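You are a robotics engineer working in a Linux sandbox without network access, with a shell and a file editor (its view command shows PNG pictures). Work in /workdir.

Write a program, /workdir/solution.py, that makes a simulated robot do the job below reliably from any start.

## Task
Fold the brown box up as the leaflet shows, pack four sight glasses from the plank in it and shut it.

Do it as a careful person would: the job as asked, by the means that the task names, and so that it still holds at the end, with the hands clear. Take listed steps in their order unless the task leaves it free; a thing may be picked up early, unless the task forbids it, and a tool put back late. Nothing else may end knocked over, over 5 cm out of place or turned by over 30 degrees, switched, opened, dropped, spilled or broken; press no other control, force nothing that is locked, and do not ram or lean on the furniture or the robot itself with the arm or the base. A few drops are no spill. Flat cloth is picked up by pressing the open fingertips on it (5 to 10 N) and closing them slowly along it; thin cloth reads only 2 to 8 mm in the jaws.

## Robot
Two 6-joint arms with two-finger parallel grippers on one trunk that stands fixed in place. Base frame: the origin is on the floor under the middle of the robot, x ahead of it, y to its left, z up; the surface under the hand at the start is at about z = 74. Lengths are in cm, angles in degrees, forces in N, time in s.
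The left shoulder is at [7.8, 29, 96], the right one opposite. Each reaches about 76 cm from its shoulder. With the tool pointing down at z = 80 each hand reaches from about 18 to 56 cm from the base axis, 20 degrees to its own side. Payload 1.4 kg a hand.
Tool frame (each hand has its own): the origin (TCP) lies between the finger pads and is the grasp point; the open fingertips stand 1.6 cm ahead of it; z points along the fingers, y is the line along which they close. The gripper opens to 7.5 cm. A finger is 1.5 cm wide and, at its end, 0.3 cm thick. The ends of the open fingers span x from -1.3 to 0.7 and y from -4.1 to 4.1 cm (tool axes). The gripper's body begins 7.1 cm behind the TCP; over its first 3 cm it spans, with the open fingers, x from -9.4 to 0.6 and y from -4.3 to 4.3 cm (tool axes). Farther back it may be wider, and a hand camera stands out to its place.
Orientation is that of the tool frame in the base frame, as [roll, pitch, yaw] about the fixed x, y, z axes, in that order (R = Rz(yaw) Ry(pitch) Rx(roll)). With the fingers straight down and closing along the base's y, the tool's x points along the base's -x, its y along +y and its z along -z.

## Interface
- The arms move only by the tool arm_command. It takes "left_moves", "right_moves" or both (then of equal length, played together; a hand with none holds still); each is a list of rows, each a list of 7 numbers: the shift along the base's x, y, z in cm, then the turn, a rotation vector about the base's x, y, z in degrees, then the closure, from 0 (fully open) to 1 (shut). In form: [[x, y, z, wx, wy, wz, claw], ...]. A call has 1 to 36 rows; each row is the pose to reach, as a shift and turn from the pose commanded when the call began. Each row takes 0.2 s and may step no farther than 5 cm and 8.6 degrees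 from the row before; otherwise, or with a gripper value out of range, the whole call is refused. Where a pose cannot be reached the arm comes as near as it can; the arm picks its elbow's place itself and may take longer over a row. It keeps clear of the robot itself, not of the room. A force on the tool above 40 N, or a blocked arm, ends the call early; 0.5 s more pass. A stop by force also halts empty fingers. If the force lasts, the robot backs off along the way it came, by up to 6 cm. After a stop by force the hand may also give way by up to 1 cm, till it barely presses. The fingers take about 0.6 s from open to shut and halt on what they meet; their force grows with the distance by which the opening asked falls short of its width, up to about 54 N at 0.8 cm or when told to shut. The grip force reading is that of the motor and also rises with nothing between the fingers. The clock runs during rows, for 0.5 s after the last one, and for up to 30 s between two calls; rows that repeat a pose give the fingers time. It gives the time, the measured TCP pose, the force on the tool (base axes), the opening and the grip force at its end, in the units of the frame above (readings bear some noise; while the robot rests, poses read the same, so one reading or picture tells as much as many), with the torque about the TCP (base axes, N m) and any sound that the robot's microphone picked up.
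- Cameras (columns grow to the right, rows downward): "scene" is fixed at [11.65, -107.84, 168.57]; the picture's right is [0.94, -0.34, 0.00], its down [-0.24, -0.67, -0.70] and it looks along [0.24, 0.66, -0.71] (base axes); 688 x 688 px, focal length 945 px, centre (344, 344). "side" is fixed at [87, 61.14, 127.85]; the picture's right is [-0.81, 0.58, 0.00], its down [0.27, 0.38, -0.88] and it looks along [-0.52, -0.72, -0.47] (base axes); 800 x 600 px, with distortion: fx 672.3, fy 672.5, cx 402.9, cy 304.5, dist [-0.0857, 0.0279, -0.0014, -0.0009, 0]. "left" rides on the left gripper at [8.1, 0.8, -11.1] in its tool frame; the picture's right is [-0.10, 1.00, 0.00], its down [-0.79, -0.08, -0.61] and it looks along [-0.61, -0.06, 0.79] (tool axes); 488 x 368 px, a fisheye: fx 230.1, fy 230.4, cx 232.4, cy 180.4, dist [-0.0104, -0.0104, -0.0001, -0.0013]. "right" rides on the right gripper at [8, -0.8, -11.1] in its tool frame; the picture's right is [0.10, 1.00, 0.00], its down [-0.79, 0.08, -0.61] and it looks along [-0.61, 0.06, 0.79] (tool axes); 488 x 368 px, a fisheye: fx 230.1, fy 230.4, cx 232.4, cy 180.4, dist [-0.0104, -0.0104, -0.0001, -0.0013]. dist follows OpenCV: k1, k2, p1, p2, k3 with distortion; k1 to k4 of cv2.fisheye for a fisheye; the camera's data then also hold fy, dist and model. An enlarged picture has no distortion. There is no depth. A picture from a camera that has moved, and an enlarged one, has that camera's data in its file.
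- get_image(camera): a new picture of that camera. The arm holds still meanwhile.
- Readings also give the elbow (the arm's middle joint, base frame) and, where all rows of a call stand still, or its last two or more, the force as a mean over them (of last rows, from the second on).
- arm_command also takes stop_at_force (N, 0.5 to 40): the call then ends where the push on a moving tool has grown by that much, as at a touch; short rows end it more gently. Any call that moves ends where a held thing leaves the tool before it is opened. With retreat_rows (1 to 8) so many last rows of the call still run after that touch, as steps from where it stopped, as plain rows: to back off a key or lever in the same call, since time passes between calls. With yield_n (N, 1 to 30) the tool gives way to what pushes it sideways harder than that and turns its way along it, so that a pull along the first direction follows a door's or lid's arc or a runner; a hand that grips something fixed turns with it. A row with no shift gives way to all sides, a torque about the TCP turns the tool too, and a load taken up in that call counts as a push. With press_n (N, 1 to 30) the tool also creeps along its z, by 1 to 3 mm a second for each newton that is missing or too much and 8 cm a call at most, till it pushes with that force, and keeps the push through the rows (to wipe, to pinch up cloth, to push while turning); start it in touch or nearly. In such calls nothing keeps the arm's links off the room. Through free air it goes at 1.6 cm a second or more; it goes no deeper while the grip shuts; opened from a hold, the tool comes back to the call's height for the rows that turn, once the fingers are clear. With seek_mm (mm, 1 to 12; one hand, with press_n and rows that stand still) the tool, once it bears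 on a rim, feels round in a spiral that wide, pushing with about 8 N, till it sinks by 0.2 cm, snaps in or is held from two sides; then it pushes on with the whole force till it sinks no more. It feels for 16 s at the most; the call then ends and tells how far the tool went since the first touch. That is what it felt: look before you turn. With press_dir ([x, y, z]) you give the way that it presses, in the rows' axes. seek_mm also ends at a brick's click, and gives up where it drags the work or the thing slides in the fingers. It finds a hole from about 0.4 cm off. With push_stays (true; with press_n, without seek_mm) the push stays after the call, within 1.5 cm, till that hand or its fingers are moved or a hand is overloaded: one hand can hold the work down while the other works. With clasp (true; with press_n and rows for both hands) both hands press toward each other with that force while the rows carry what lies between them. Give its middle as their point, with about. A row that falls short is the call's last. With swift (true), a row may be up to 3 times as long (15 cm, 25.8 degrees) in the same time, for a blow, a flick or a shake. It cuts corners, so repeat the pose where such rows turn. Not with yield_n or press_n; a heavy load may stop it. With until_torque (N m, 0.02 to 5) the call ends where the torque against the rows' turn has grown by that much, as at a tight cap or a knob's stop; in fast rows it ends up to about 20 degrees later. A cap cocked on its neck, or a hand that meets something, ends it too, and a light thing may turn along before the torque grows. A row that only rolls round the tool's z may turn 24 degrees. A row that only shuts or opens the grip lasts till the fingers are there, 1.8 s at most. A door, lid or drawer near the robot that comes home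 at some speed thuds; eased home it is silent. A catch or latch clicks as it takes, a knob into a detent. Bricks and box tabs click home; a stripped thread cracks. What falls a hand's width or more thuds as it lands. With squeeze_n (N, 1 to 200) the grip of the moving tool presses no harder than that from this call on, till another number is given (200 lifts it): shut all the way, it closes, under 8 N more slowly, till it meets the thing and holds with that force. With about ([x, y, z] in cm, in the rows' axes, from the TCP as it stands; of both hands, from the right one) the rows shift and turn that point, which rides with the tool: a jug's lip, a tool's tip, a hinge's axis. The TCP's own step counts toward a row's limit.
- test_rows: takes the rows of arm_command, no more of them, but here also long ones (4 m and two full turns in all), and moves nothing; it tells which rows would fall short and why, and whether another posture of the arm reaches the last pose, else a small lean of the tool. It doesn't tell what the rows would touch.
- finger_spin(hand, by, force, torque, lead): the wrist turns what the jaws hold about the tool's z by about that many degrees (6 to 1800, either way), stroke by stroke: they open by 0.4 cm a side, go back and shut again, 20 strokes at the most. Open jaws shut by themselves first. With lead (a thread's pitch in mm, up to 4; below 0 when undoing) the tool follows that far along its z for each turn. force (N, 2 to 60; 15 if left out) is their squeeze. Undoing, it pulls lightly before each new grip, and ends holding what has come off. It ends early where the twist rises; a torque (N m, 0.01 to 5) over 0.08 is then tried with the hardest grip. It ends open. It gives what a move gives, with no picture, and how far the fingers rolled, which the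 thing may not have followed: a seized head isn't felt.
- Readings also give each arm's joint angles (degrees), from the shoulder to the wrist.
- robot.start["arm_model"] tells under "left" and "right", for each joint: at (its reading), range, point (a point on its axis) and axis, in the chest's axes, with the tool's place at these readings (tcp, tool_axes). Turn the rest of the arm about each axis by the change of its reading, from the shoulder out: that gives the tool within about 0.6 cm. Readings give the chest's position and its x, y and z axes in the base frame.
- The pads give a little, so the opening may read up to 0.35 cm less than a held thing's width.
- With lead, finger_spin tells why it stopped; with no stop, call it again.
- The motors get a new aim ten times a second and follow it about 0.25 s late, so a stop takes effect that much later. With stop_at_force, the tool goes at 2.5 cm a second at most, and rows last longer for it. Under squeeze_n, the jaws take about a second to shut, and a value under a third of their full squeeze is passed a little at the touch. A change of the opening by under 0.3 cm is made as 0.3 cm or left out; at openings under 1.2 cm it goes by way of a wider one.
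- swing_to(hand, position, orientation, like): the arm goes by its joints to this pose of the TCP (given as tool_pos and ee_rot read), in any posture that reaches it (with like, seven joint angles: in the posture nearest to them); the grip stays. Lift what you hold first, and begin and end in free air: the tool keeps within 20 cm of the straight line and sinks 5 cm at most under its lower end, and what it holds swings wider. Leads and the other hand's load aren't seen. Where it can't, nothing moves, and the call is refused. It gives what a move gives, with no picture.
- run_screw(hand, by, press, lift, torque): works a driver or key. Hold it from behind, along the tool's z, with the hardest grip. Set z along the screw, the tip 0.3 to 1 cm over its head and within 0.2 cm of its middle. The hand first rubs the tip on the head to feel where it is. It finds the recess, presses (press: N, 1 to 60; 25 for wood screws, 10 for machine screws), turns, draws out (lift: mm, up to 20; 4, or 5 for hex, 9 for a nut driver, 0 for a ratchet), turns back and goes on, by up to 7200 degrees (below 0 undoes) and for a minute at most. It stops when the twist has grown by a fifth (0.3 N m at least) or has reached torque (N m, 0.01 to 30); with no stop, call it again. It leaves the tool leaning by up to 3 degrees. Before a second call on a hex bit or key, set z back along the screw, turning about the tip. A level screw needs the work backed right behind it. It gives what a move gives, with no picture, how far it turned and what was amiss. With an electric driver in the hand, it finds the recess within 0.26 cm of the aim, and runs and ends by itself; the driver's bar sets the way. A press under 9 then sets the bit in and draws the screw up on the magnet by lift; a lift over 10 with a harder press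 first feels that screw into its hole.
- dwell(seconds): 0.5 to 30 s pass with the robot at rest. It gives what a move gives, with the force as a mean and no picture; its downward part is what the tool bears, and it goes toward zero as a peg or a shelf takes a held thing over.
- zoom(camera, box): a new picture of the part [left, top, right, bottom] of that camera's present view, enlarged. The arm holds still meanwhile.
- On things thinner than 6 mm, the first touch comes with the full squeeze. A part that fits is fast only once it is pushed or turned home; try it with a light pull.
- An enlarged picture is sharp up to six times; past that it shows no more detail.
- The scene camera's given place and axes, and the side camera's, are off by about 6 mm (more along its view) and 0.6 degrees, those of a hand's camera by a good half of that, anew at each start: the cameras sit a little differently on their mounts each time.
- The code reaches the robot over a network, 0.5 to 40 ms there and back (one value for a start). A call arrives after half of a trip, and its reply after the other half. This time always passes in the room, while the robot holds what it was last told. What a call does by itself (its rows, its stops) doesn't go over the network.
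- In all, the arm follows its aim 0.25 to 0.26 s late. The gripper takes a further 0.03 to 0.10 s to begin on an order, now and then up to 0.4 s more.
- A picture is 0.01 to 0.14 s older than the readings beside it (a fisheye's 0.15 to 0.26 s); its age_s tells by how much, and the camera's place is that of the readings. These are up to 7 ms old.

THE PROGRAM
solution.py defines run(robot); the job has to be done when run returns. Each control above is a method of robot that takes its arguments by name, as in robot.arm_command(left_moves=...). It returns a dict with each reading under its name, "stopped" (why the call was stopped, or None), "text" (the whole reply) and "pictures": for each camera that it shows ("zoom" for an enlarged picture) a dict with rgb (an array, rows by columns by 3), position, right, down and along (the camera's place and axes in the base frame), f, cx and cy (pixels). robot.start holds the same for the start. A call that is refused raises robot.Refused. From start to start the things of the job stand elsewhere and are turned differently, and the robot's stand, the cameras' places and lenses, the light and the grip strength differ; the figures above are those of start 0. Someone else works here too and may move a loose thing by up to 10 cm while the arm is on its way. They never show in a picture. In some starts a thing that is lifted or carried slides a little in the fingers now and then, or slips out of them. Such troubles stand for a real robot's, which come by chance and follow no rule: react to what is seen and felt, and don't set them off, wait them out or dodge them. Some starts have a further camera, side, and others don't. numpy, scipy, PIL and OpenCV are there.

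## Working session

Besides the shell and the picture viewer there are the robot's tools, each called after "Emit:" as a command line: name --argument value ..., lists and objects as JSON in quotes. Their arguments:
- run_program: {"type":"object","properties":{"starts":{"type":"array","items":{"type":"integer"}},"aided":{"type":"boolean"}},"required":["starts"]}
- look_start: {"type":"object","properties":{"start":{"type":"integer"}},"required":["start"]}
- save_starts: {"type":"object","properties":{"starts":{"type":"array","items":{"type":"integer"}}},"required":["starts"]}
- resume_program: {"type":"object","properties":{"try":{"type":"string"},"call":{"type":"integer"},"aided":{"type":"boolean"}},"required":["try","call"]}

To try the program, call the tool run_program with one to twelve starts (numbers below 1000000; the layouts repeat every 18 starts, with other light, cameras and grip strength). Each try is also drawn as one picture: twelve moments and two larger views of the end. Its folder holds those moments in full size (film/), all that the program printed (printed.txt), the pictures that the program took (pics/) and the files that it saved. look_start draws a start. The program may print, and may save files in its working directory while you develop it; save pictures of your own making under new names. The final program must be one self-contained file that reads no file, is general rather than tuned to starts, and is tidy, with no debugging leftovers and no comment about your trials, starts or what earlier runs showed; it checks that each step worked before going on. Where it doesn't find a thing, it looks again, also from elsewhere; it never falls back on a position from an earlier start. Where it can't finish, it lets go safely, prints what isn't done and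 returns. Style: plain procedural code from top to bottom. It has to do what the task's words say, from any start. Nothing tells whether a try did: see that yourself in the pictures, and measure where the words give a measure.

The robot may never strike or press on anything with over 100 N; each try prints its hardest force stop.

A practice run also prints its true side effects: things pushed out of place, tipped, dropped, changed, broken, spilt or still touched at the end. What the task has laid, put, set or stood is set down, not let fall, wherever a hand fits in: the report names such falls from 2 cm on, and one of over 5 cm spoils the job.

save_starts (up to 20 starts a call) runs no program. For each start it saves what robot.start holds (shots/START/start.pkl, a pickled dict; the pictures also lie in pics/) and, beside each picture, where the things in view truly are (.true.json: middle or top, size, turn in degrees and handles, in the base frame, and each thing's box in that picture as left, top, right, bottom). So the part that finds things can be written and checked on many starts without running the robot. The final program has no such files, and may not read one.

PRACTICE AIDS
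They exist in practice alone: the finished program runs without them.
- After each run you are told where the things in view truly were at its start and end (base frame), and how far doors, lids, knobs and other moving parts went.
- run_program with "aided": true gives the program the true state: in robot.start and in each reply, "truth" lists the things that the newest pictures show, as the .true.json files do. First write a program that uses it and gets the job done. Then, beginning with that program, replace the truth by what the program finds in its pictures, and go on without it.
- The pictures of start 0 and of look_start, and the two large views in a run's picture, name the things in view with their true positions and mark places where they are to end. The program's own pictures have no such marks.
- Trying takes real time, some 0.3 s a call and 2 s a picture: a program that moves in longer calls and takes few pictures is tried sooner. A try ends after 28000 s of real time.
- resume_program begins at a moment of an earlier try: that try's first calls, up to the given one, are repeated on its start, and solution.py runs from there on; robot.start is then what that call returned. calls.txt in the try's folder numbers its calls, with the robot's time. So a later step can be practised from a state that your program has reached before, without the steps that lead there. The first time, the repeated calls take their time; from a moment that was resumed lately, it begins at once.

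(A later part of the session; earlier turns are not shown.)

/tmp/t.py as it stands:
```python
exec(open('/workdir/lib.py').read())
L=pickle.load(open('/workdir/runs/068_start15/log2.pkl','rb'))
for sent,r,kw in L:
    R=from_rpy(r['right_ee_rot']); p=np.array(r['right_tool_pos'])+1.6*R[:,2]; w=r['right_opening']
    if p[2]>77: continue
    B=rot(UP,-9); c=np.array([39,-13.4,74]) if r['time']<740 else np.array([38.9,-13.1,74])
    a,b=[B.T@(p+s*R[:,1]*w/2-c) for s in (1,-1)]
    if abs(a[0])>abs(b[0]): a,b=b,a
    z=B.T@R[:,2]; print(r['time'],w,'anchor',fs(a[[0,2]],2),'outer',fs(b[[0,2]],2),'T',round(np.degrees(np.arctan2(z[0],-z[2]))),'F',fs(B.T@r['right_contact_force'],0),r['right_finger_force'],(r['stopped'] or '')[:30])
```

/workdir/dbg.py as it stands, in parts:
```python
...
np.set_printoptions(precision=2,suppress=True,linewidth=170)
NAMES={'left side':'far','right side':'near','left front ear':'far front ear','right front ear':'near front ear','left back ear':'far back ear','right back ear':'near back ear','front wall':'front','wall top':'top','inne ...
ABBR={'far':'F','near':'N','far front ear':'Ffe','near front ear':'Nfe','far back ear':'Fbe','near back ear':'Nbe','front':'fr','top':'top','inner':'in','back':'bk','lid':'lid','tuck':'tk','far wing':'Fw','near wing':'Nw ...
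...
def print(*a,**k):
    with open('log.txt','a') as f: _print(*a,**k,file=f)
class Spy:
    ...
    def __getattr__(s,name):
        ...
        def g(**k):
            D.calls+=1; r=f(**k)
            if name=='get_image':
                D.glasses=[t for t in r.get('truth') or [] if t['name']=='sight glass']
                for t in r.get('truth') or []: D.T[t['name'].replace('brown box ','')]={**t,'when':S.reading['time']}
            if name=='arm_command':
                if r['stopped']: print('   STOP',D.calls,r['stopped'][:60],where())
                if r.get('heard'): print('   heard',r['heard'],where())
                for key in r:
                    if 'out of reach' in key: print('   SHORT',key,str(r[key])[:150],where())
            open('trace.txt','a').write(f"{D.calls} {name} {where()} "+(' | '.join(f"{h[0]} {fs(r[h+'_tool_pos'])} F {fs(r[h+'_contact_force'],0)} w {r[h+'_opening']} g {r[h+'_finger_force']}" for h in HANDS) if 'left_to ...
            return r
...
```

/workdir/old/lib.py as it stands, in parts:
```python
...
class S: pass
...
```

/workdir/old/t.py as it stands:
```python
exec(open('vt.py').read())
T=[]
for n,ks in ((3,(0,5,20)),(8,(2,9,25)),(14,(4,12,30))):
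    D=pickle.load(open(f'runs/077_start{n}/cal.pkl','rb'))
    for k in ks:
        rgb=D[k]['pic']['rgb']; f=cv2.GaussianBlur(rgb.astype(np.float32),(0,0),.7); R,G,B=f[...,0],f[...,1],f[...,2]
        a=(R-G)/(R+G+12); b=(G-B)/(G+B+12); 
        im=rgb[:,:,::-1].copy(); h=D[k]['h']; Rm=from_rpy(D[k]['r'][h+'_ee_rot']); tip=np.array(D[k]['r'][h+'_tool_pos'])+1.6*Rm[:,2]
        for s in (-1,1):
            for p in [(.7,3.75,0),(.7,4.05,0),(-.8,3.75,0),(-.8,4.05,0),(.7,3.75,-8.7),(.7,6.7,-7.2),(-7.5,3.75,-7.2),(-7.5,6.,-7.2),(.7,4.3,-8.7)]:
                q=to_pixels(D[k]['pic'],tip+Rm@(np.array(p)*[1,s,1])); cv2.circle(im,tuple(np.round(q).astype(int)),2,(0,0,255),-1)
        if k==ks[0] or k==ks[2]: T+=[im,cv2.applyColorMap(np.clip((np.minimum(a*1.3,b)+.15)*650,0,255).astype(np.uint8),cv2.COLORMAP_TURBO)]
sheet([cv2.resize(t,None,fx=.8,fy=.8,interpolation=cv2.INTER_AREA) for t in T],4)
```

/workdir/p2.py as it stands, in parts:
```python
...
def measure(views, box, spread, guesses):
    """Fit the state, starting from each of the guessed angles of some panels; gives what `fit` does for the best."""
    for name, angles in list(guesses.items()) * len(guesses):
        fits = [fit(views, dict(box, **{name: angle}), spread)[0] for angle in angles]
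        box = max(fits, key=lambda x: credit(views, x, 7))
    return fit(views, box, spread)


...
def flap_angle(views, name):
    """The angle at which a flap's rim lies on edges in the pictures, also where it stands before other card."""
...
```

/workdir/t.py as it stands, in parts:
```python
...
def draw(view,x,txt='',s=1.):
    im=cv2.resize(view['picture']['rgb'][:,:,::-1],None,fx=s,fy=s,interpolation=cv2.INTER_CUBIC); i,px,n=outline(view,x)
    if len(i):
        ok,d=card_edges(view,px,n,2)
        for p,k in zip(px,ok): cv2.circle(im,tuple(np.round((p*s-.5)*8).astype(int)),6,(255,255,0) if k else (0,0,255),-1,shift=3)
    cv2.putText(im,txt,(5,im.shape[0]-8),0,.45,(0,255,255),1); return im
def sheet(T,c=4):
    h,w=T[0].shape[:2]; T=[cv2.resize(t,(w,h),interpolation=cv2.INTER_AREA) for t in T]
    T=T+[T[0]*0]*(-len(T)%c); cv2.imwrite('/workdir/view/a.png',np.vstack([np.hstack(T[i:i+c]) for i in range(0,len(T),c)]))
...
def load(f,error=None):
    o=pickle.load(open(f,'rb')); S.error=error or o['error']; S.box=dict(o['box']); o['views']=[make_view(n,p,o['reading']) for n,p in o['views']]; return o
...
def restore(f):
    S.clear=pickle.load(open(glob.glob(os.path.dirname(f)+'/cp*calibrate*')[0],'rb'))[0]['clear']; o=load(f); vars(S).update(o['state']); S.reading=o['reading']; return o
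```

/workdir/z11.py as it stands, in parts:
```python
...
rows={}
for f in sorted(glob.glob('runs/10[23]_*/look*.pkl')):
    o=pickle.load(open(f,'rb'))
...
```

```bash
cd /workdir; for d in runs/10[2-5]_start*; do o=$(awk '/^far wing/{f=1} f' $d/log.txt | grep -E "== held|flatten_wing" | head -4 | sed -E 's/#[0-9]+ t[0-9]+ box ([-0-9.]+ [-0-9.]+ [-0-9]+) //; s/.*stopped in row ([0-9]).*/STOP row \1/' | tr '\n' ' ' | sed -E 's/== held//g' | cut -c1-110); [ -n "$o" ] && echo "${d#runs/}: $o" | sed 's/_start/ /'; done; grep -n "flatten_wing" runs/105_start83/trace.txt | sed -E 's/succeeds:[0-9]+ fold_lid_flaps:[0-9]+//; s/l [-0-9. ]+F [-0-9 ]+w [0-9.]+ g [0-9.]+//; s/^[0-9]+://; s/arm_command//' | grep -v -E "stand_over|land:361|land:360|land:362" | head -32
```

```text
102 18:  tilt 1 lid 0 Nw 172  (e 0.03 -0.25 0.7) Fw 168 
102 19:  tilt 1 Nw 172  (e -0.51 0.19 -0.5) Fw 170 
102 20:  (e -0.12 -0.54 -0.1) Nw 172  (e -0.21 -0.52 -0.3) Fw 172 
102 21:  tilt 2 Nw 172  tilt 2 Fw 172 
102 24:  (e 0.26 0.73 -0.2) Nw 172  (e 0.73 0.48 0.8) Fw 172 
102 26:  (e -0.12 -0.47 -0.1) Nw 172  (e 0.83 -0.87 0.7) Fw 172  (e -0.08 -0.17 0.3) Nw 172 
102 33:  tilt 1 Nw 172  tilt 1 Fw 172 
102 34:  (e -0.90 0.30 1.0) Nw 172  (e -0.55 0.03 0.6) Fw 172 
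102 35:  tilt 1 Nw 172  tilt 1 Fw 169 
103 38:  (e -0.04 -0.19 -0.0) Nw 172  (e -0.12 -0.18 -0.1) Fw 172 
103 40:  (e -0.11 0.20 0.1) Nw 172  (e -0.23 0.13 -0.8) Fw 172 
103 43:  (e 0.41 0.60 -0.1) Nw 172  (e 0.49 0.33 -0.1) Fw 172 
103 45:  (e 0.93 0.59 0.1) Nw 172  (e 1.21 0.53 1.7) Fw 168 
103 46:  tilt 3 Nw 172  tilt 2 Fw 170 
103 47:  (e 0.87 -0.03 -0.7) lid 0 Nw 172  (e 0.70 -0.02 -0.8) Fw 172 
103 48:  (e 0.06 -0.11 -0.6) Nw 172  (e 0.16 -0.29 -0.5) Fw 167 
103 49:  (e 0.30 0.59 0.6) Nw 172  (e 0.28 0.60 0.9) Fw 172 
103 50:  tilt 2 Nw 172  tilt 2 Fw 172 
104 54:  tilt 1 Nw 172  tilt 1 Fw 172 
104 56:  tilt 1 Nw 172  (e 0.83 -0.45 1.0) Fw 172 
104 59:  tilt 2 Nw 167  tilt 2 Fw 172 
104 60:  (e -0.08 -1.24 -0.7) Nw 172  (e 0.26 -1.42 0.2) Fw 168 
104 61:  tilt 1 Nw 172  (e 0.34 -0.34 0.3) Fw 171 
104 62:  (e -0.13 0.24 -0.1) Nw 172  (e -0.14 0.19 -0.5) Fw 172 
104 65:  (e 0.62 -0.15 -0.3) Nw 172  (e 0.85 -0.40 0.6) Fw 165 
104 68:  tilt 1 Nw 172  tilt 1 Fw 172 
104 70:  (e -0.55 0.48 0.3) Nw 172  (e -0.28 0.50 0.3) Fw 172 
104 71:  (e -0.19 0.70 0.5) Nw 172  (e -0.18 0.53 0.7) Fw 167 
105 57:  (e -0.01 0.21 -0.1) Nw 172  (e -0.01 -0.06 0.7) Fw 169 
105 59:  tilt 2 Nw 172  tilt 2 Fw 172 
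105 67:  tilt 1 Nw 172  (e -0.30 0.93 1.1) Fw 172 
105 72:  tilt 1 Nw 172  tilt 1 Fw 171 
105 73:  (e -0.04 1.07 0.9) Nw 172 STOP row 4  (e -0.03 1.13 0.9) Fw 124 
105 74:  tilt 1 Nw 172  tilt 1 Fw 172 
105 76:  (e -0.29 0.66 0.7) Nw 172  (e -0.14 0.51 0.9) Fw 168 
105 79:  (e -0.01 -1.11 0.1) Nw 172  (e 0.18 -1.06 0.2) Fw 172 
105 81:  (e 1.04 -0.02 -0.5) Nw 172  (e 0.93 0.03 -0.8) Fw 170 
105 83:  (e 0.08 -0.27 -1.8) Nw 103 STOP row 4  (e -0.24 -0.18 -0.7) Fw 44  (e 1.92 -1.33 6.7) Fw 20 
105 85:  (e 0.29 -0.12 -0.7) lid 0 Nw 172  (e 0.41 0.14 -0.1) Fw 172 
105 89:  tilt 1 lid 0 Nw 172  tilt 1 Fw 172 
856   flatten_wing:1514 land:363 trim:329  | r 27.9 -32.6 77.2 F 1 0 2 w 7.5 g 0.0
857   flatten_wing:1514 land:364 touch_down:336  | r 27.8 -32.5 76.9 F 0 -0 -1 w 7.5 g 0.1
858   flatten_wing:1514 land:364 touch_down:336  | r 27.9 -32.5 76.8 F 0 0 1 w 7.5 g 0.0
859   flatten_wing:1514 land:364 touch_down:336  | r 27.8 -32.5 76.6 F -1 0 3 w 7.49 g 0.0
860   flatten_wing:1514 land:364 touch_down:336  | r 27.8 -32.6 76.5 F -0 1 13 w 7.48 g 0.1
861   flatten_wing:1515 press:345  | r 27.8 -32.6 76.4 F -0 2 26 w 7.45 g 0.0
862   flatten_wing:1515 press:350  | r 27.6 -32.5 76.3 F -1 1 28 w 7.44 g 0.0
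863   flatten_wing:1515 press:350  | r 27.4 -32.6 76.4 F 2 3 26 w 7.46 g 0.1
864   flatten_wing:1515 press:350  | r 27.7 -32.5 76.3 F 0 0 24 w 7.46 g 0.0
865   flatten_wing:1518  | r 29.7 -32.7 77.3 F -3 -0 12 w 5.29 g 0.0
866   flatten_wing:1518  | r 30.7 -32.6 76.9 F -6 -1 16 w 3.17 g 0.0
867   flatten_wing:1518  | r 29.2 -32.4 75.8 F -2 2 34 w 2.26 g 15.6
868 dwell  flatten_wing:1520 wait:314  | r 29.2 -32.5 75.8 F -2 2 32 w 2.26 g 15.6
869 get_image  flatten_wing:1521 peek:1882 
870   flatten_wing:1522  | r 28.5 -32.6 84.5 F 1 0 -1 w 7.48 g 0.0
881   flatten_wing:1514 land:363 trim:329  | r 41.6 -34.1 76.8 F 0 -1 3 w 7.49 g 1.2
882   flatten_wing:1514 land:363 trim:329  | r 40.8 -33.8 76.5 F -1 -2 2 w 7.48 g 0.0
883   flatten_wing:1514 land:364 touch_down:336  | r 40.7 -33.7 76.5 F -1 0 2 w 7.46 g 0.0
884   flatten_wing:1514 land:364 touch_down:336  | r 40.8 -33.7 76.3 F -0 -1 2 w 7.46 g 0.0
885   flatten_wing:1514 land:364 touch_down:336  | r 40.9 -33.8 76.1 F -2 -0 4 w 7.48 g 0.0
886   flatten_wing:1514 land:364 touch_down:336  | r 40.9 -33.7 76.1 F -0 0 5 w 7.48 g 0.1
887   flatten_wing:1514 land:364 touch_down:336  | r 40.9 -33.7 76.0 F -2 2 13 w 7.48 g 0.1
888   flatten_wing:1515 press:345  | r 40.8 -33.5 75.9 F 1 -1 19 w 7.43 g 0.0
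889   flatten_wing:1515 press:350  | r 40.8 -33.5 75.9 F 1 0 24 w 7.43 g 0.2
890   flatten_wing:1518  | r 39.2 -33.6 76.2 F -9 5 21 w 5.32 g 0.0
891 dwell  flatten_wing:1520 wait:314  | r 39.2 -33.6 76.2 F -8 4 21 w 5.32 g 0.1
892 get_image  flatten_wing:1521 peek:1882 
893   flatten_wing:1522  | r 39.4 -33.9 83.3 F -1 -0 -1 w 7.5 g 0.0
952   flatten_wing:1514 land:363 trim:329  | r 41.2 -34.6 76.8 F -2 0 1 w 7.5 g 0.2
953   flatten_wing:1514 land:364 touch_down:336  | r 41.3 -34.6 76.5 F -2 -1 1 w 7.5 g 0.1
954   flatten_wing:1514 land:364 touch_down:336  | r 41.4 -34.5 76.3 F -1 -1 2 w 7.5 g 0.1
955   flatten_wing:1514 land:364 touch_down:336  | r 41.5 -34.6 76.1 F -3 1 4 w 7.5 g 0.4
```

```bash
cd /workdir; sed -n 235,376p p1.py
```

```text
def command_for(hand, aim):
    """The motors' angles for an aim, allowing for the joints' give under its force."""
    q = motors_for(hand, aim['p'] - aim['R'] @ aim['at'], aim['R'])
    q[2] = max(q[2], ELBOW_KINK + 12 - S.error[hand][2])
    places, axes = links(hand, q)[2:4]
    torque = np.sum(axes * np.cross((aim['p'] - places) / 100, aim['F']), 1)
    return q - np.degrees(torque / STIFFNESS) + aim['bias']


def overcome_friction(hand, q):
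    """Lead each joint by what its friction takes, in the way that it last moved."""
    before, lead = S.lead[hand]
    S.lead[hand] = q, np.clip(lead + 4 * (q - before), -FRICTION, FRICTION)
    return np.clip(q + S.lead[hand][1], LOWEST + .3, HIGHEST - .3)


def strides(a, b, step, turn):
    """How many rows it takes from one pose to another."""
    return int(np.ceil(max(norm(b[0] - a[0]) / step, norm(rotvec(b[1] @ a[1].T)) / turn, 1e-3)))


def aims_through(hand, waypoints, step, turn):
    aims, a = [], S.aim[hand]
    for waypoint in waypoints:
        b = {key: waypoint.get(key, a[key]) for key in a}
        n = max(waypoint.get('n', 1), strides(*(links(hand, command_for(hand, x)) for x in (a, b)), step, turn))
        for t in np.arange(1, n + 1) / n:
            aim = {key: a[key] + t * (b[key] - a[key]) for key in a}
            aims.append(dict(aim, R=from_rotvec(t * rotvec(b['R'] @ a['R'].T)) @ a['R']))
        a = b
    return aims


def move_hands(waypoints, step=3.5, turn=7.5, restarts=5, **options):
    """Take one hand or both through waypoints. Tells whether they got through without a stop by force."""
    aims = {hand: aims_through(hand, ways, step, turn) for hand, ways in waypoints.items()}
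    rows, last = [], {hand: S.motors[hand] for hand in aims}
    for i in range(max(map(len, aims.values()))):
        aim = {hand: aims[hand][min(i, len(aims[hand]) - 1)] for hand in aims}
        q = {hand: overcome_friction(hand, command_for(hand, aim[hand])) for hand in aims}
        n = max(strides(links(hand, last[hand]), links(hand, q[hand]), 4.5, 8.45) for hand in aims)
        n += n > 1
        rows += [{hand: (aim[hand], last[hand] + (q[hand] - last[hand]) * k / n) for hand in aims}
                 for k in range(1, n + 1)]
        last = q
    while rows:
        batch, moves = rows[:36], {}
        for hand in aims:
            (p0, R0), (p, R) = S.sent[hand], links(hand, [row[hand][1] for row in batch])[:2]
            claw = [np.clip(1 - row[hand][0]['w'] / OPEN, 0, 1) for row in batch]
            shift = p - p0 - 1.6 * (R[..., 2] - R0[:, 2])
            moves[hand + '_moves'] = np.c_[shift, rotvec(R @ R0.T), claw].tolist()
        S.reading = S.robot.arm_command(**moves, **options)
        S.heard += str(S.reading.get('heard', ''))
        for hand in aims:
            S.aim[hand], S.motors[hand] = batch[-1][hand]
            S.sent[hand] = links(hand, S.motors[hand])[:2]
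        short = [str(text) for key, text in S.reading.items() if 'out of reach' in key]
        why = S.reading['stopped'] or ' '.join(short)
        if why:
            for hand in HANDS if 'limit' in why else aims:
                take_over(hand, S.aim[hand]['w'])
            if not restarts or any(float(cm) > 3 for cm in re.findall(r'short by ([\d.]+) cm', why)):
                raise Trouble('an arm could not get where it was sent')
            if S.reading['stopped'] and 'left the tool' not in why:
                return False
            rest = rows[int(re.search(r'row (\d+)', why)[1]) - (not short):]
            waypoints = {hand: [row[hand][0] for row in rest] for hand in aims}
            return not rest or move_hands(waypoints, 4.4, 8.4, restarts - 1, **options)
        rows = rows[36:]
    return True


def move(hand, *waypoints, **options):
    return move_hands({hand: waypoints}, **options)


def wait(seconds):
    S.reading = S.robot.dwell(seconds=seconds)
    S.heard += str(S.reading.get('heard', ''))


def trim(hand, tries=3):
    """Take out what sag and friction leave between the hand and its aim."""
    for _ in range(tries):
        aim = S.aim[hand]
        if norm(aim['p'] - here(hand)) < .15:
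            return
        places, axes = links(hand, S.motors[hand])[2:4]
        effect = np.c_[np.radians(np.cross(axes, aim['p'] - places)), .12 * axes]
        off = np.r_[aim['p'] - here(hand), .12 * rotvec(aim['R'] @ pose(hand)[1].T)]
        change = np.linalg.solve(effect @ effect.T + .001 * np.eye(6), effect @ off)
        bias = aim['bias'] + change / max(1, np.abs(change).max() / 3)
        move(hand, dict(bias=bias / max(1, np.abs(bias).max() / 6)))


def touch_down(hand, height):
    """Sink in small steps till something of about this height bears the hand."""
    before = force(hand)[2]
    for _ in range(14):
        move(hand, dict(p=S.aim[hand]['p'] - .2 * UP))
        z = here(hand)[2]
        if force(hand)[2] - before > (4 if z < height + .3 else 9) and z - S.aim[hand]['p'][2] > .05:
            return
    raise Trouble('the hand found nothing to bear on')


def press(hand, newtons, tries=4):
    """Press down with this force where the hand stands."""
    move(hand, dict(p=here(hand), F=newtons * UP, n=3))
    for _ in range(tries):
        missing = newtons * UP - force(hand)
        if norm(missing) < 2.5:
            return
        move(hand, dict(p=here(hand), F=S.aim[hand]['F'] + .6 * missing, n=2))


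def keep_pressing(hand, newtons):
    """The force to ask for next so that the hand goes on pressing down this hard."""
    return S.aim[hand]['F'] + .7 * (newtons - force(hand)[2]) * UP


def land(hand, p, R, at=ZERO, high=4):
    """Set a point of the open hand down on p."""
    move(hand, dict(p=p + high * UP, R=R, w=OPEN, F=ZERO, at=at), STILL)
    trim(hand, 1)
    move(hand, dict(p=p + .8 * UP), STILL, step=1.5)
    trim(hand, 2)
    touch_down(hand, p[2])


def lift(hand, height=8):
    """Stop pressing and rise till the fingertips are this high over the table."""
    steer_by(hand, ZERO)
    p = S.aim[hand]['p']
    move(hand, dict(F=ZERO), dict(p=p + max(0, TABLE + height - p[2]) * UP, bias=np.zeros(6)))


def let_go(hand, w=4.):
    move(hand, dict(p=here(hand), w=w, F=ZERO, n=3), squeeze_n=200)
    lift(hand)
```

```bash
cd /workdir; cat crop.py | head -20; grep -n "get_image" runs/105_start83/calls.txt | awk -F: '$1>850 && $1<900' | cut -c1-100; ls runs/105_start83/pics | grep png | awk -F_ '$1>=860 && $1<=990' | tr '\n' ' '; sed -n 1,75p p2.py
```

```text
import sys,cv2,numpy as np
# crop.py cols scale l t r b files...
cols,sc=int(sys.argv[1]),float(sys.argv[2]); l,t,r,b=map(int,sys.argv[3:7]); T=[]
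for f in sys.argv[7:]:
    im=cv2.resize(cv2.imread(f)[t:b,l:r],None,fx=sc,fy=sc,interpolation=cv2.INTER_CUBIC); cv2.putText(im,f.split('/')[-1][:-4],(3,14),0,.5,(0,255,255),1); T.append(im)
while len(T)%cols: T.append(T[0]*0)
cv2.imwrite('view/a.png',np.vstack([np.hstack(T[i:i+cols]) for i in range(0,len(T),cols)]))
851:851 1181.8 s get_image
852:852 1181.8 s get_image
869:869 1200.3 s get_image
876:876 1210.0 s get_image
877:877 1210.0 s get_image
892:892 1224.8 s get_image
897:897 1233.8 s get_image
898:898 1233.8 s get_image
899:899 1236.0 s get_image
860_left.png 861_right.png 862_scene.png 872_side.png 881_left.png 882_right.png 883_scene.png 893_side.png 907_left.png 908_right.png 926_side.png 933_left.png 934_right.png 949_side.png 954_left.png 955_right.png 956_side.png 964_left.png 965_right.png 970_left.png 971_right.png 985_left.png 986_right.png 987_scene.png 

# ----------------------------------------------------------------------------------------------- model of the box
# The box's state is a dict: the place x, y, z of its frame, the turns psi, pitch and roll, and each panel's angle.

def die_cut():
    """For each panel: the panel it hangs on, a point of the crease, the way it lies when flat, and its outline."""
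    def mirrored(half):
        return half + [(-u, v) for u, v in half[::-1]]

    panels = {
        'base': (None, (0, 0), (0, 1), mirrored([(8.25, -8.68), (8.25, 8.65)])),
        'front': ('base', (0, 8.65), (0, 1), mirrored([(8.3, 8.65), (8.3, 12.97)])),
        'top': ('front', (0, 12.97), (0, 1), mirrored([(7.85, 12.97), (7.85, 13.72)])),
        'inner': ('top', (0, 13.72), (0, 1),
                  mirrored([(7.7, 13.72), (7.7, 17.7), (6.2, 17.7), (6.2, 18), (2.9, 18), (2.9, 17.7)])),
        'back': ('base', (0, -8.68), (0, -1), mirrored([(8.3, -13.05), (8.3, -8.68)])),
        'lid': ('back', (0, -13.05), (0, -1), mirrored([(7.78, -29.35), (7.78, -13.05)])),
        'tuck': ('lid', (0, -29.35), (0, -1), mirrored([(6.05, -32.8), (7.2, -29.35)]))}
    for s, side in SIDES.items():
        for name, parent, crease, way, outline in (
                (side, 'base', (8.25, 0), (s, 0), [(8.25, -8.35), (12.48, -8.35), (12.48, 8.35), (8.25, 8.35)]),
                (side + ' front ear', side, (0, 8.33), (0, 1),
                 [(8.45, 8.33), (12.3, 8.33), (12.3, 11.9), (11.3, 13.9), (8.45, 13.9)]),
                (side + ' back ear', side, (0, -8.33), (0, -1),
                 [(8.45, -13.4), (11.3, -13.4), (12.3, -11.6), (12.3, -8.33), (8.45, -8.33)]),
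                (side + ' wing', 'lid', (7.78, 0), (s, 0),
                 [(7.78, -28.7), (11.2, -27.4), (11.2, -17.7), (10.3, -15), (7.78, -13.65)])):
            panels[name] = parent, (s * crease[0], crease[1]), way, [(s * u, v) for u, v in outline][::s]
    return panels


def rim_points():
    """Points along both faces of all panels' edges, the edges' directions there, and the panels' numbers."""
    rows = []
    for i, (_, _, _, outline) in enumerate(PANELS.values()):
        for a, b in zip(np.array(outline), np.roll(outline, -1, 0)):
            n = max(2, int(norm(b - a) / .45))
            rows += [[*(a + (k + .5) / n * (b - a)), z, *unit(b - a), 0, i] for z in (0, CARD) for k in range(n)]
    rows = np.array(rows)
    return rows[:, :3], rows[:, 3:6], rows[:, 6].astype(int)


def face_points():
    """Points spread evenly over all panels, and the panels' numbers."""
    rows = np.array([(u, v, CARD / 2, i) for i, panel in enumerate(PANELS.values())
                     for u, v in product(np.arange(-12, 12.1, 1.2), np.arange(-32.5, 18, 1.2))
                     if cv2.pointPolygonTest(np.float32(panel[3]), (u, v), False) >= 0])
    return rows[:, :3], rows[:, 3].astype(int)


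CARD = .3
SIDES = {1: 'far', -1: 'near'}
PANELS = die_cut()
RIM, RIM_WAY, RIM_PANEL = rim_points()
FACE, FACE_PANEL = face_points()


def box_frame(box):
    return (rot(UP, box['psi']) @ rot(EX, -box['pitch']) @ rot(EY, box['roll']),
            np.array([box['x'], box['y'], TABLE + box['z']]))


def frame_numbers(B, origin):
    """The entries of a state that put the box frame there."""
    psi, tip, roll = Rotation.from_matrix(B).as_euler('ZXY', degrees=True)
    return dict(x=origin[0], y=origin[1], z=origin[2] - TABLE, psi=psi, pitch=-tip, roll=roll)


def panel_frames(box):
    """For each panel the turn and shift that take it from the flat drawing to its place in the room."""
    frames = {None: box_frame(box)}
    for name, (parent, crease, way, _) in PANELS.items():
        R, t = frames[parent]
        if box.get(name):
```

```bash
cd /workdir; P=runs/105_start83/pics; python3 mont.py 3 520 $P/908_right.png $P/926_side.png $P/934_right.png $P/949_side.png $P/955_right.png $P/956_side.png; cat mont.py
```

```text
import sys,cv2,numpy as np
# usage: mont.py cols width files...
cols=int(sys.argv[1]); w=int(sys.argv[2]); fs=sys.argv[3:]
ims=[]
for f in fs:
    im=cv2.imread(f); s=w/im.shape[1]
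    im=cv2.resize(im,None,fx=s,fy=s,interpolation=cv2.INTER_AREA if s<1 else cv2.INTER_CUBIC)[:, :w]
    im=(255*(im/255.)**0.75).astype(np.uint8)
    cv2.putText(im,f.split('/')[-1][:-4],(4,16),0,0.5,(0,255,255),1); ims.append(im)
rows=[]
for i in range(0,len(ims),cols):
    r=ims[i:i+cols]; h=max(x.shape[0] for x in r)
    row=np.zeros((h,w*cols,3),np.uint8)
    for j,x in enumerate(r): row[:x.shape[0],j*w:j*w+x.shape[1]]=x
    rows.append(row)
cv2.imwrite('/workdir/view/a.png',np.vstack(rows))
```

View /workdir/view/a.png

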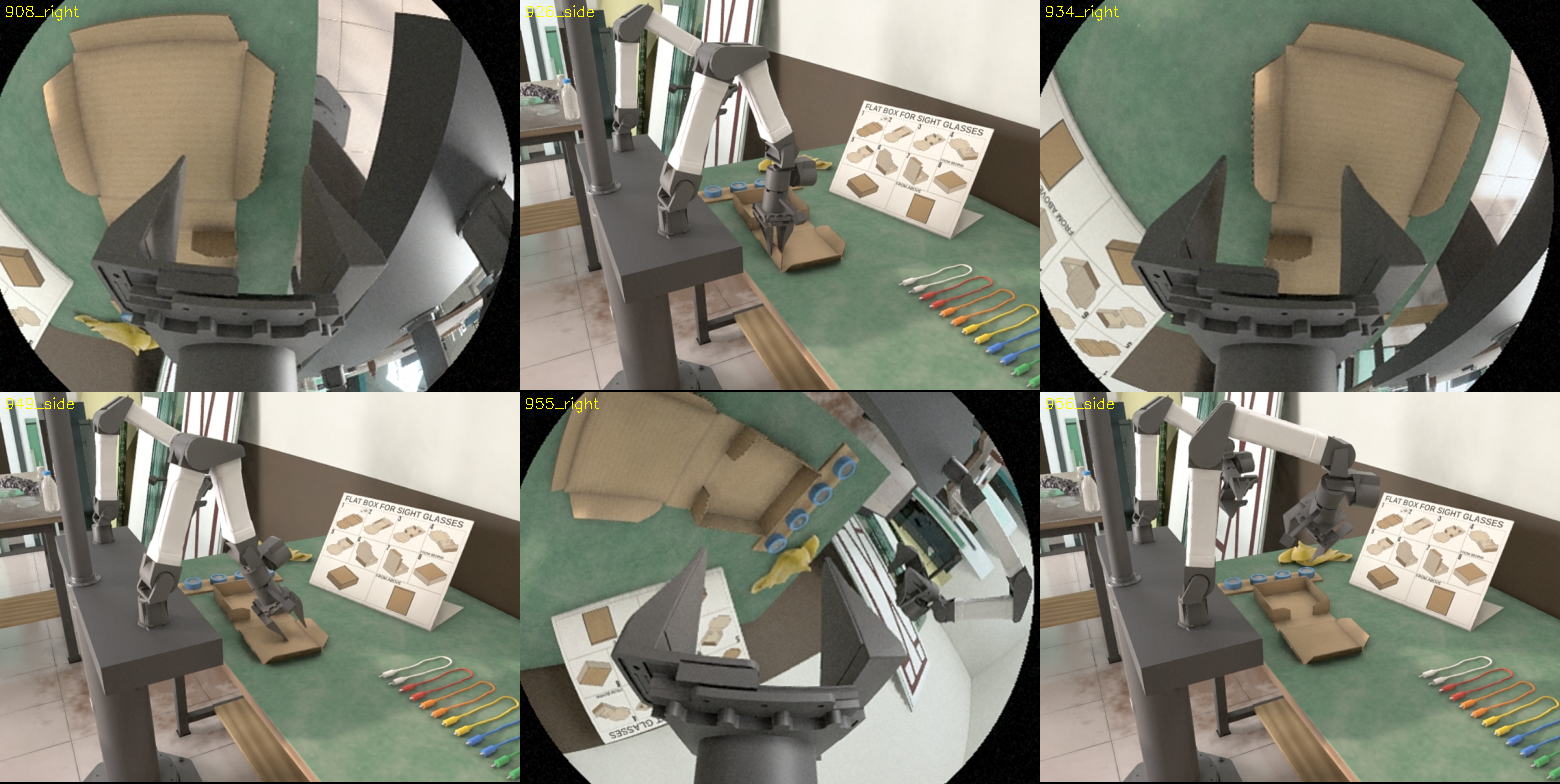

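```bash
cd /workdir; sed -n 262,359p p2.py; sed -n 1,110p p3.py | awk '/^def (choose|watch|stand_by|take_stock|hover|park)/{f=1} f' | head -120
```

```text
def agreement(views, box):
    """How many points of the silhouette the views bear out, and how many they contradict."""
    good = bad = 0
    for view in views:
        i, pixels, normals = outline(view, box)
        if len(i):
            ok = card_edges(view, pixels, normals, 2)[0]
            eye = view['camera'][0]
            rays = in_room(box, RIM[i], RIM_PANEL[i]) - eye
            bare = clearance(eye + rays * (TABLE - eye[2]) / np.minimum(rays[:, 2:], -.1)) > 1.5  # no plank behind
            probes = pixels + normals * np.array([-3, 3, 8, 14, 22])[:, None, None]
            table = sample(view['table'], probes) > .9
            wrong = table[0] | (sample(view['card'], probes[1]) > .9) & table[2:].any(0) & bare
            good, bad = good + ok.sum(), bad + (wrong & ~ok).sum()
    return good, bad


def search(views, box, reach, turn):
    """States, the likeliest first, with the box shifted and turned on the table to where the views show card."""
    steps = np.linspace(-reach, reach, 2 * min(17, round(reach)) + 1)
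    shifts = np.array([(x, y, 0) for x, y in product(steps, steps)])
    found = []
    for psi in box['psi'] + np.arange(-turn, turn + 1, 5):
        points = in_room(dict(box, psi=psi), FACE[::4], FACE_PANEL[::4]) + shifts[:, None]
        score = sum(sample(v['card'], to_pixels(v, v['camera'], points)).sum(1) for v in views)
        x, y, _ = shifts[np.argmax(score)]
        found.append((score.max(), dict(box, x=box['x'] + x, y=box['y'] + y, psi=(psi + 180) % 360 - 180)))
    return [state for _, state in sorted(found, key=lambda f: -f[0])]


def credit(views, box, strictness=2):
    good, bad = agreement(views, box)
    return good - strictness * bad


def measure(views, box, spread, guesses):
    """Fit the state, starting from each of the guessed angles of some panels; gives what `fit` does for the best."""
    for name, angles in list(guesses.items()) * len(guesses):
        fits = [fit(views, dict(box, **{name: angle}), spread)[0] for angle in angles]
        box = max(fits, key=lambda x: credit(views, x, 7))
    return fit(views, box, spread)


ON_TABLE = dict(x=2, y=2, psi=5)


def see(spread=None, guesses=None, cameras=HANDS):
    """Bring the box's state up to date. If it is not where it was, search for it with the scene camera too."""
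    spread, guesses = {**ON_TABLE, **(spread or {})}, guesses or {}
    views = look(*cameras)
    box, _, sure = measure(views, S.box, spread, guesses)
    if not sure:
        views += look(*(name for name in (*HANDS, 'scene') if name not in cameras))
        tries = [measure(views, x, spread, guesses) for x in [S.box] + search(views, S.box, 14, 25)[:3]]
        box, _, sure = max(tries, key=lambda t: (t[2], cover(views, t[0])))
    if not sure:
        raise Trouble('the box is not to be seen as it should be')
    S.box = box
    return views


def flap_angle(views, name):
    """The angle at which a flap's rim lies on edges in the pictures, also where it stands before other card."""
    _, crease, way, _ = PANELS[name]
    i = (RIM_PANEL == list(PANELS).index(name)) & ((RIM[:, :2] - crease) @ way > .8)

    def merit(angle):
        box = dict(S.box, **{name: angle})
        total = credit(views, box, 4) / 80
        for view in views:
            pixels, normals, _ = rim_in_view(view, box)
            probes = pixels[i] + normals[i] * np.arange(-1.5, 2)[:, None, None]
            slope = np.abs(sum(sample(image, probes) * n for image, n in zip(view['slopes'], normals[i].T))).max(0)
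            total += np.mean(np.minimum(slope / .06, 1) * (sample(view['brown'], probes).max(0) > .6))
        return total

    return max(np.arange(-48. if name.endswith(' ear') else 0., 112, 4), key=merit)


GLASS_RADIUS, GLASS_HEIGHT, PLANK_HEIGHT = 2.6, 2., .8


def find_glasses(view, floor):
    """The feet of the blue rings that stand on something of this height."""
    xs, ys = np.arange(10, 75, .15), np.arange(-55, 50, .15)
    grid = np.stack(np.meshgrid(xs, ys, TABLE + floor + GLASS_HEIGHT, indexing='ij'), -1)[:, :, 0]
    r = np.hypot(*np.mgrid[-22:23, -22:23]) * .15
    ring, rest = np.abs(r - GLASS_RADIUS + .3) < .25, (np.abs(r - GLASS_RADIUS - .4) < .25) | (r < 1.3)
    kernel = np.float32(ring / ring.sum() - rest / rest.sum())
    score = cv2.filter2D(sample(view['blue'], to_pixels(view, view['camera'], grid)), -1, kernel)
    feet = []
    while score.max() > .2:
        top = grid[np.unravel_index(np.argmax(score), score.shape)]
        feet.append(top - GLASS_HEIGHT * UP)
        score[norm(grid - top) < 1.8 * GLASS_RADIUS] = 0
    return feet
def hover(hand, waypoint):
    """Go to a waypoint through free air and settle on it."""
    at = waypoint.get('at', ZERO)
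    go(hand, waypoint['p'] - waypoint['R'] @ at, waypoint['R'], waypoint.get('w'))
    steer_by(hand, at)
    trim(hand)


def tip_poses(waypoints):
    return (np.array([x['p'] - x['R'] @ x.get('at', ZERO) for x in waypoints]), np.array([x['R'] for x in waypoints]))


def choose(hand, waypoints_for, choices, enough=4):
    """The first choice whose waypoints leave the arm enough room, or else the roomiest; a retry asks for more."""
    rooms = []
    for choice in choices:
        waypoints = waypoints_for(choice)
        q = motors_for(hand, *tip_poses(waypoints))
        rooms.append(min(reach_room(hand, q).min(), 1.5 * arm_gap(hand, q, waypoints[0].get('w', OPEN)).min()))
    return choices[np.argmax(np.minimum(rooms, enough + 3 * S.retries))]


def viewpoint(target, azimuth, height, distance, roll=0):
    """A waypoint from which the hand's camera looks at a target past the open fingers."""
    R = tool(azimuth + roll, (azimuth + 180, 90 - height))
    R = R @ rot(EY, 12)
    return dict(p=target - distance * R @ rot(EY, -12) @ UP - R @ [8, 0, -12.7], R=R, w=OPEN)


def watch(hand, target, azimuths, heights, distances, aside=-np.inf):
    """Look at a target from the first of these places that suits the arm, the hand keeping to its own side."""
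    ways = [viewpoint(target, azimuth, height, distance, roll) for distance, height, azimuth, roll
            in product(distances, heights, azimuths, (0, 45, -45, 90, -90))]
    q = motors_for(hand, *tip_poses(ways))
    off = (np.sign(BASE[hand][1]) * (balls(hand, q, OPEN)[..., 1] - target[1]))[:, BALL_LINK < 2].min(-1)
    room = path_room(hand, q, OPEN, cKDTree(in_room(S.box, FACE, FACE_PANEL))).min(-1)
    way = ways[np.argmax(np.min([reach_room(hand, q) / 2 - 1, room, (off - aside) / 3 + 2], 0))]
    go(hand, way['p'], way['R'], OPEN)


def stand_by(hand):
    """Have the idle hand watch the box from well off."""
    if hand == 'left':
        watch(hand, point(0, 0, 2), (95, 110, 125), (45, 36), (42, 48), 24)
    else:
        watch(hand, point(0, 0, 2), (245, 230, 215), (45, 37, 30), (42, 36), 14)


def take_stock(*names):
    """Look at the box from well off and find the angles of these panels anew."""
    for hand in HANDS:
        stand_by(hand)
    walls = [name for name in names if any(panel[0] == name for panel in PANELS.values()) or name == 'inner']
    views = see(dict.fromkeys(walls, 12), dict.fromkeys(walls, (8, 35, 62, 90)))
    S.box.update({name: flap_angle(views, name) for name in names if name not in walls})
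    peek('stock', False)  # dev


def park(hand):
    """Take the hand out of the other's way."""
    go(hand, BASE[hand] * [1, 1.5, 1] + [24, 0, 0], tool(180))


# -------------------------------------------------------------------------- finding the blank, calibrating the arms

ERROR_SPREAD = np.repeat([3, 1.2, .25, .35], [6, 3, 3, 3])  # joints' offsets, the arm's place, mount's shift and turn
FREE_POSE = dict(x=3, y=3, z=3, psi=6, pitch=8, roll=8)
```

```bash
cd /workdir; for d in runs/10[45]_start*; do o=$(grep -E "dwell.*flatten_wing:[0-9]+ wait" $d/trace.txt | head -2 | sed -E 's/.*\| r [-0-9.]+ [-0-9.]+ //' | tr '\n' '|'); m=$(grep -E "arm_command.*flatten_wing:[0-9]+  " $d/trace.txt | sed -E 's/.*\| r .* F [-0-9]+ [-0-9]+ ([-0-9]+) w.*/\1/' | head -8| tr '\n' ' '); [ -n "$o" ] && echo "${d#runs/}: $o $m" | sed 's/_start/ /'; done; cat t.py | head -40
```

```text
104 54: 75.9 F 0 0 21 w 2.05 g 0.0|75.1 F 1 2 25 w 1.98 g 0.0| 
104 56: 76.0 F 1 0 22 w 2.03 g 0.8|75.4 F 2 1 27 w 1.99 g 0.0| 
104 59: 75.9 F 0 2 29 w 2.12 g 0.1|75.6 F 0 1 23 w 2.06 g 0.1| 
104 60: 76.1 F 0 -0 22 w 2.02 g 1.8|75.9 F 2 -1 23 w 2.02 g 0.1| 
104 61: 75.9 F -0 2 28 w 1.92 g 2.4|75.3 F 3 0 16 w 2.0 g 0.1| 
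104 62: 75.8 F 0 3 30 w 2.04 g 1.6|76.0 F 2 -0 8 w 2.18 g 1.7| 
104 65: 75.7 F 1 2 29 w 2.03 g 1.1|75.3 F -0 1 22 w 2.09 g 3.0| 
104 68: 76.1 F 0 2 23 w 2.01 g 0.4|75.5 F -1 1 24 w 2.1 g 0.2| 
104 70: 75.9 F 0 1 22 w 2.08 g 1.8|75.5 F -2 1 24 w 2.08 g 0.6| 
104 71: 75.9 F 0 2 24 w 2.01 g 0.5|75.5 F 2 -0 21 w 2.02 g 0.0| 
105 57: 75.8 F -1 1 21 w 2.17 g 2.3|75.1 F 2 1 24 w 2.0 g 0.0| 
105 59: 75.8 F -1 3 25 w 2.12 g 2.7|75.4 F 2 1 25 w 2.04 g 0.0| 
105 67: 75.8 F 1 1 23 w 2.05 g 1.4|75.3 F 2 -0 17 w 2.0 g 0.1| 
105 72: 75.8 F 0 2 29 w 2.15 g 1.7|75.2 F 2 -0 18 w 2.02 g 0.0| 
105 73: 75.9 F -0 3 28 w 2.06 g 0.1|76.7 F 1 -0 5 w 3.25 g 1.4| 
105 74: 76.0 F 0 2 24 w 2.1 g 1.9|75.6 F 1 -0 19 w 2.07 g 0.0| 
105 76: 75.8 F -1 1 30 w 2.01 g 1.4|75.9 F 2 0 14 w 2.01 g 0.1| 
105 79: 76.0 F -0 1 23 w 2.1 g 1.7|75.3 F 0 -0 20 w 2.02 g 1.7| 
105 81: 76.0 F -0 2 32 w 2.07 g 1.3|75.7 F 1 -0 10 w 2.13 g 0.4| 
105 83: 75.8 F -2 2 32 w 2.26 g 15.6|76.2 F -8 4 21 w 5.32 g 0.1| 
105 85: 75.7 F -1 4 30 w 1.94 g 0.2|75.4 F 1 1 16 w 2.09 g 1.6| 
105 89: 76.0 F 1 2 26 w 2.0 g 1.2|75.6 F 2 0 19 w 2.02 g 0.1| 
import os,glob,pickle,json,time,sys
for f in sorted(os.path.basename(g) for g in glob.glob('/workdir/p[1-9].py')): exec(compile(open('/workdir/'+f).read(),f,'exec'))
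np.set_printoptions(precision=2,suppress=True,linewidth=170)
S.error={n:np.zeros(15) for n in (*HANDS,'scene')}
S.gain={}
FLAT=dict(x=0.,y=0.,z=0.,psi=0.,pitch=0.,roll=0.,**dict.fromkeys(PANELS,0.))
def fs(v,n=1): return ' '.join(f'{x:.{n}f}' for x in v)
def draw(view,x,txt='',s=1.):
    im=cv2.resize(view['picture']['rgb'][:,:,::-1],None,fx=s,fy=s,interpolation=cv2.INTER_CUBIC); i,px,n=outline(view,x)
    if len(i):
        ok,d=card_edges(view,px,n,2)
        for p,k in zip(px,ok): cv2.circle(im,tuple(np.round((p*s-.5)*8).astype(int)),6,(255,255,0) if k else (0,0,255),-1,shift=3)
    cv2.putText(im,txt,(5,im.shape[0]-8),0,.45,(0,255,255),1); return im
def sheet(T,c=4):
    h,w=T[0].shape[:2]; T=[cv2.resize(t,(w,h),interpolation=cv2.INTER_AREA) for t in T]
    T=T+[T[0]*0]*(-len(T)%c); cv2.imwrite('/workdir/view/a.png',np.vstack([np.hstack(T[i:i+c]) for i in range(0,len(T),c)]))
def shot(n):
    s=pickle.load(open(f'/workdir/shots/{n}/start.pkl','rb')); th={t['name']:t for f in glob.glob(f'/workdir/shots/{n}/pics/*.true.json') for t in json.load(open(f))['things']}
    return s,th
def load(f,error=None):
    o=pickle.load(open(f,'rb')); S.error=error or o['error']; S.box=dict(o['box']); o['views']=[make_view(n,p,o['reading']) for n,p in o['views']]; return o
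def load_cp(f):
    s,d=pickle.load(open(f,'rb')); vars(S).update(s); return d
def restore(f):
    S.clear=pickle.load(open(glob.glob(os.path.dirname(f)+'/cp*calibrate*')[0],'rb'))[0]['clear']; o=load(f); vars(S).update(o['state']); S.reading=o['reading']; return o
```

```bash
cd /workdir; cat > z16.py <<'E'
exec(open('t.py').read())
from multiprocessing import Pool
def job(d):
    out=[]
    for f in sorted(glob.glob(d+'/look*.pkl')):
        w=pickle.load(open(f,'rb'))['where']
        if 'flatten_wing' in w or ('fold_lid_flaps' in w and 'take_stock' in w):
            o=restore(f); V=o['views']
            if len(V)<2: continue
            S.box=measure(V,S.box,ON_TABLE,{})[0]; t=o['stale']
            r=[v for v in V if v['name']=='right']
            out.append(('F' if 'flatten' in w else 'S')+' '+' '.join(f"{t[n]:.0f}>{flap_angle(V,n):.0f}/{flap_angle(r,n):.0f}" for n in ('near wing','far wing')))
    return d[5:].replace('_start',' ')+': '+' | '.join(out[:7]) if out else None
with Pool(8) as p:
    for r in p.map(job,sorted(glob.glob('runs/10[45]_start*'))):
        if r: print(r)
E
nproc; time python3 z16.py
```

```text
2
104 54: F 57>60/64 59>68/20 | F 96>104/104 59>56/56 | S 96>100/96 95>100/100
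104 56: F 57>52/60 59>72/72 | F 96>104/104 59>56/56 | S 96>72/0 95>100/100
104 59: F 56>60/60 60>68/24 | F 92>96/100 60>56/56 | S 92>80/0 96>100/100
104 60: F 57>60/60 59>68/12 | F 96>104/104 59>56/60 | S 96>72/0 93>100/100
104 61: F 58>60/60 60>72/16 | F 96>104/104 60>56/56 | S 96>96/100 94>100/100
104 62: F 58>60/60 58>16/16 | F 96>104/104 58>56/56 | S 96>104/108 96>100/100
104 65: F 56>56/60 59>72/16 | F 97>108/108 59>56/56 | S 97>96/0 90>96/96
104 68: F 58>60/60 58>60/56 | F 58>60/60 58>60/60 | F 96>100/104 58>56/56 | S 96>100/100 96>100/100
104 70: F 59>60/60 54>72/12 | F 96>104/100 54>56/56 | S 96>108/72 96>100/100
104 71: F 58>60/60 59>72/12 | F 96>100/100 59>56/56 | S 95>92/92 92>100/100
105 57: F 59>64/64 59>72/68 | F 96>104/104 59>56/56 | S 96>104/100 93>104/96
105 59: F 58>60/60 58>60/32 | F 96>100/100 58>56/56 | S 96>92/108 95>100/100
105 67: F 59>64/60 59>60/60 | F 97>104/104 59>56/56 | S 97>96/100 95>104/104
105 72: F 58>64/64 58>16/20 | F 96>104/104 58>56/56 | S 96>104/100 95>104/100
105 73: F 57>60/60 58>64/20 | F 96>104/104 58>56/56 | S 96>100/88 68>80/76
105 74: F 58>56/60 58>12/68 | F 96>100/100 58>56/56 | S 96>108/108 96>100/100
105 76: F 58>60/64 57>68/16 | F 96>104/104 57>56/56 | S 96>104/80 92>100/100
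105 79: F 45>48/52 59>20/20 | F 96>104/104 59>56/56 | S 96>104/100 97>108/104
105 81: F 58>60/60 58>12/16 | F 96>104/104 58>56/56 | S 96>104/100 94>100/100
105 83: F 54>60/60 57>68/24 | F 64>96/96 57>24/16 | S 64>96/68 44>24/20 | F 64>72/72 43>48/48 | S 64>68/68 33>16/64 | S 64>72/68 39>28/24 | F 64>76/72 37>36/36
105 85: F 58>64/64 59>28/28 | F 95>96/96 59>60/60 | S 95>76/76 95>100/100
105 89: F 58>64/60 59>72/16 | F 97>104/104 59>56/56 | S 97>100/104 96>100/100
real	1m32.575s
user	2m47.270s
sys	0m2.059s
```

```bash
cd /workdir; for d in runs/105_start{83,81,85,89,57,73,76}; do echo $d; grep -E "flatten_wing" $d/trace.txt | grep -v -E "stand_over|land:36[0-3]|peek|dwell" | awk '/flatten_wing:[0-9]+  /{n++} n<4' | sed -E 's/.*flatten_wing:[0-9]+ ?([a-z]*).*\| r /\1 /' | tail -n 7 | tr '\n' '|' | sed 's/ w / w/g; s/ g / g/g'; echo; done; cat > z17.py <<'E'
exec(open('t.py').read())
T=[]
for f in ('runs/105_start83/look0852.pkl','runs/105_start83/look0877.pkl'):
    o=restore(f); V=o['views']; S.box=measure(V,S.box,ON_TABLE,{})[0]; T+=[draw(v,S.box,'',1.5) for v in V if v['name']=='right']
sheet(T,2)
E
python3 z17.py
```

```text
runs/105_start83
land 41.5 -34.4 76.0 F -4 1 10 w7.5 g0.2|press 41.4 -34.3 76.0 F 1 -0 20 w7.49 g0.1|press 41.4 -34.3 75.9 F -2 -0 22 w7.49 g0.1|l 39.1 -33.9 75.9 F 3 -0 19 w5.47 g0.1|l 37.8 -33.7 75.2 F 3 -1 17 w3.13 g0.1|l 38.4 -33.9 75.4 F 2 1 24 w1.94 g0.0|l 40.8 -34.2 83.8 F 0 0 -0 w7.5 g0.1|
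runs/105_start81
land 40.6 -34.7 76.2 F -0 1 4 w7.5 g0.1|land 40.5 -34.7 76.1 F -4 1 14 w7.48 g0.1|press 40.5 -34.6 76.0 F -1 0 22 w7.48 g0.1|l 38.0 -34.5 75.5 F -3 1 26 w5.26 g0.1|l 37.4 -34.6 74.9 F -5 3 26 w3.21 g0.0|l 38.4 -34.4 75.7 F 2 -1 9 w2.13 g0.3|l 40.1 -34.7 83.1 F 0 1 -0 w7.5 g0.0|
runs/105_start85
land 45.0 -34.2 76.0 F -3 -0 3 w7.49 g0.1|land 45.0 -34.2 76.0 F -2 0 8 w7.49 g0.0|press 44.9 -34.1 75.8 F 1 0 22 w7.45 g0.1|l 42.5 -34.1 75.5 F -1 1 26 w5.26 g0.0|l 41.6 -34.1 74.8 F -4 4 23 w3.2 g0.0|l 42.5 -34.1 75.4 F 1 0 16 w2.02 g0.1|l 44.1 -34.2 83.2 F 2 0 -1 w7.49 g0.0|
runs/105_start89
land 44.5 -34.2 76.3 F -2 0 6 w7.51 g0.1|land 44.5 -34.4 76.3 F 0 1 11 w7.48 g0.3|press 44.4 -34.3 76.2 F -1 1 24 w7.48 g0.2|l 42.0 -34.1 76.1 F -2 0 25 w5.27 g0.1|l 41.1 -34.0 75.7 F 0 2 18 w3.16 g0.0|l 42.1 -34.1 75.6 F 2 0 20 w2.02 g0.1|l 43.7 -34.4 83.6 F -0 -1 -1 w7.51 g0.0|
runs/105_start57
press 41.5 -34.8 75.6 F -0 2 25 w7.45 g0.0|press 41.5 -34.8 75.6 F -2 1 26 w7.47 g0.0|press 41.4 -34.8 75.6 F 1 1 24 w7.45 g0.0|l 39.6 -34.6 75.2 F -1 0 23 w5.22 g0.0|l 38.9 -34.5 74.5 F 4 -1 15 w3.15 g0.1|l 39.2 -34.5 75.1 F 2 2 23 w2.0 g0.1|l 40.9 -34.7 82.9 F 0 -1 -1 w7.47 g0.0|
runs/105_start73
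land 40.5 -36.4 76.5 F -2 2 8 w7.46 g0.1|press 40.3 -36.4 76.4 F 2 2 18 w7.41 g0.0|press 40.4 -36.3 76.3 F -1 -0 25 w7.41 g0.1|press 40.4 -36.3 76.3 F -1 0 22 w7.41 g0.0|l 37.7 -36.0 76.2 F -3 3 32 w5.25 g0.2|l 37.9 -36.1 76.6 F -3 1 8 w3.25 g1.2|l 39.4 -36.4 84.1 F 0 1 -1 w7.5 g0.2|
runs/105_start76
land 41.1 -39.7 76.6 F 0 -0 3 w7.49 g0.1|land 41.1 -39.7 76.6 F -2 1 10 w7.49 g0.1|press 41.0 -39.6 76.4 F -0 -0 20 w7.49 g0.0|l 38.7 -39.2 76.3 F 2 2 22 w5.28 g0.1|l 37.6 -39.2 75.7 F -0 4 25 w3.15 g0.0|l 39.0 -39.3 75.9 F 2 -0 14 w2.01 g0.0|l 40.4 -39.9 84.4 F 0 0 -2 w7.49 g0.1|
```

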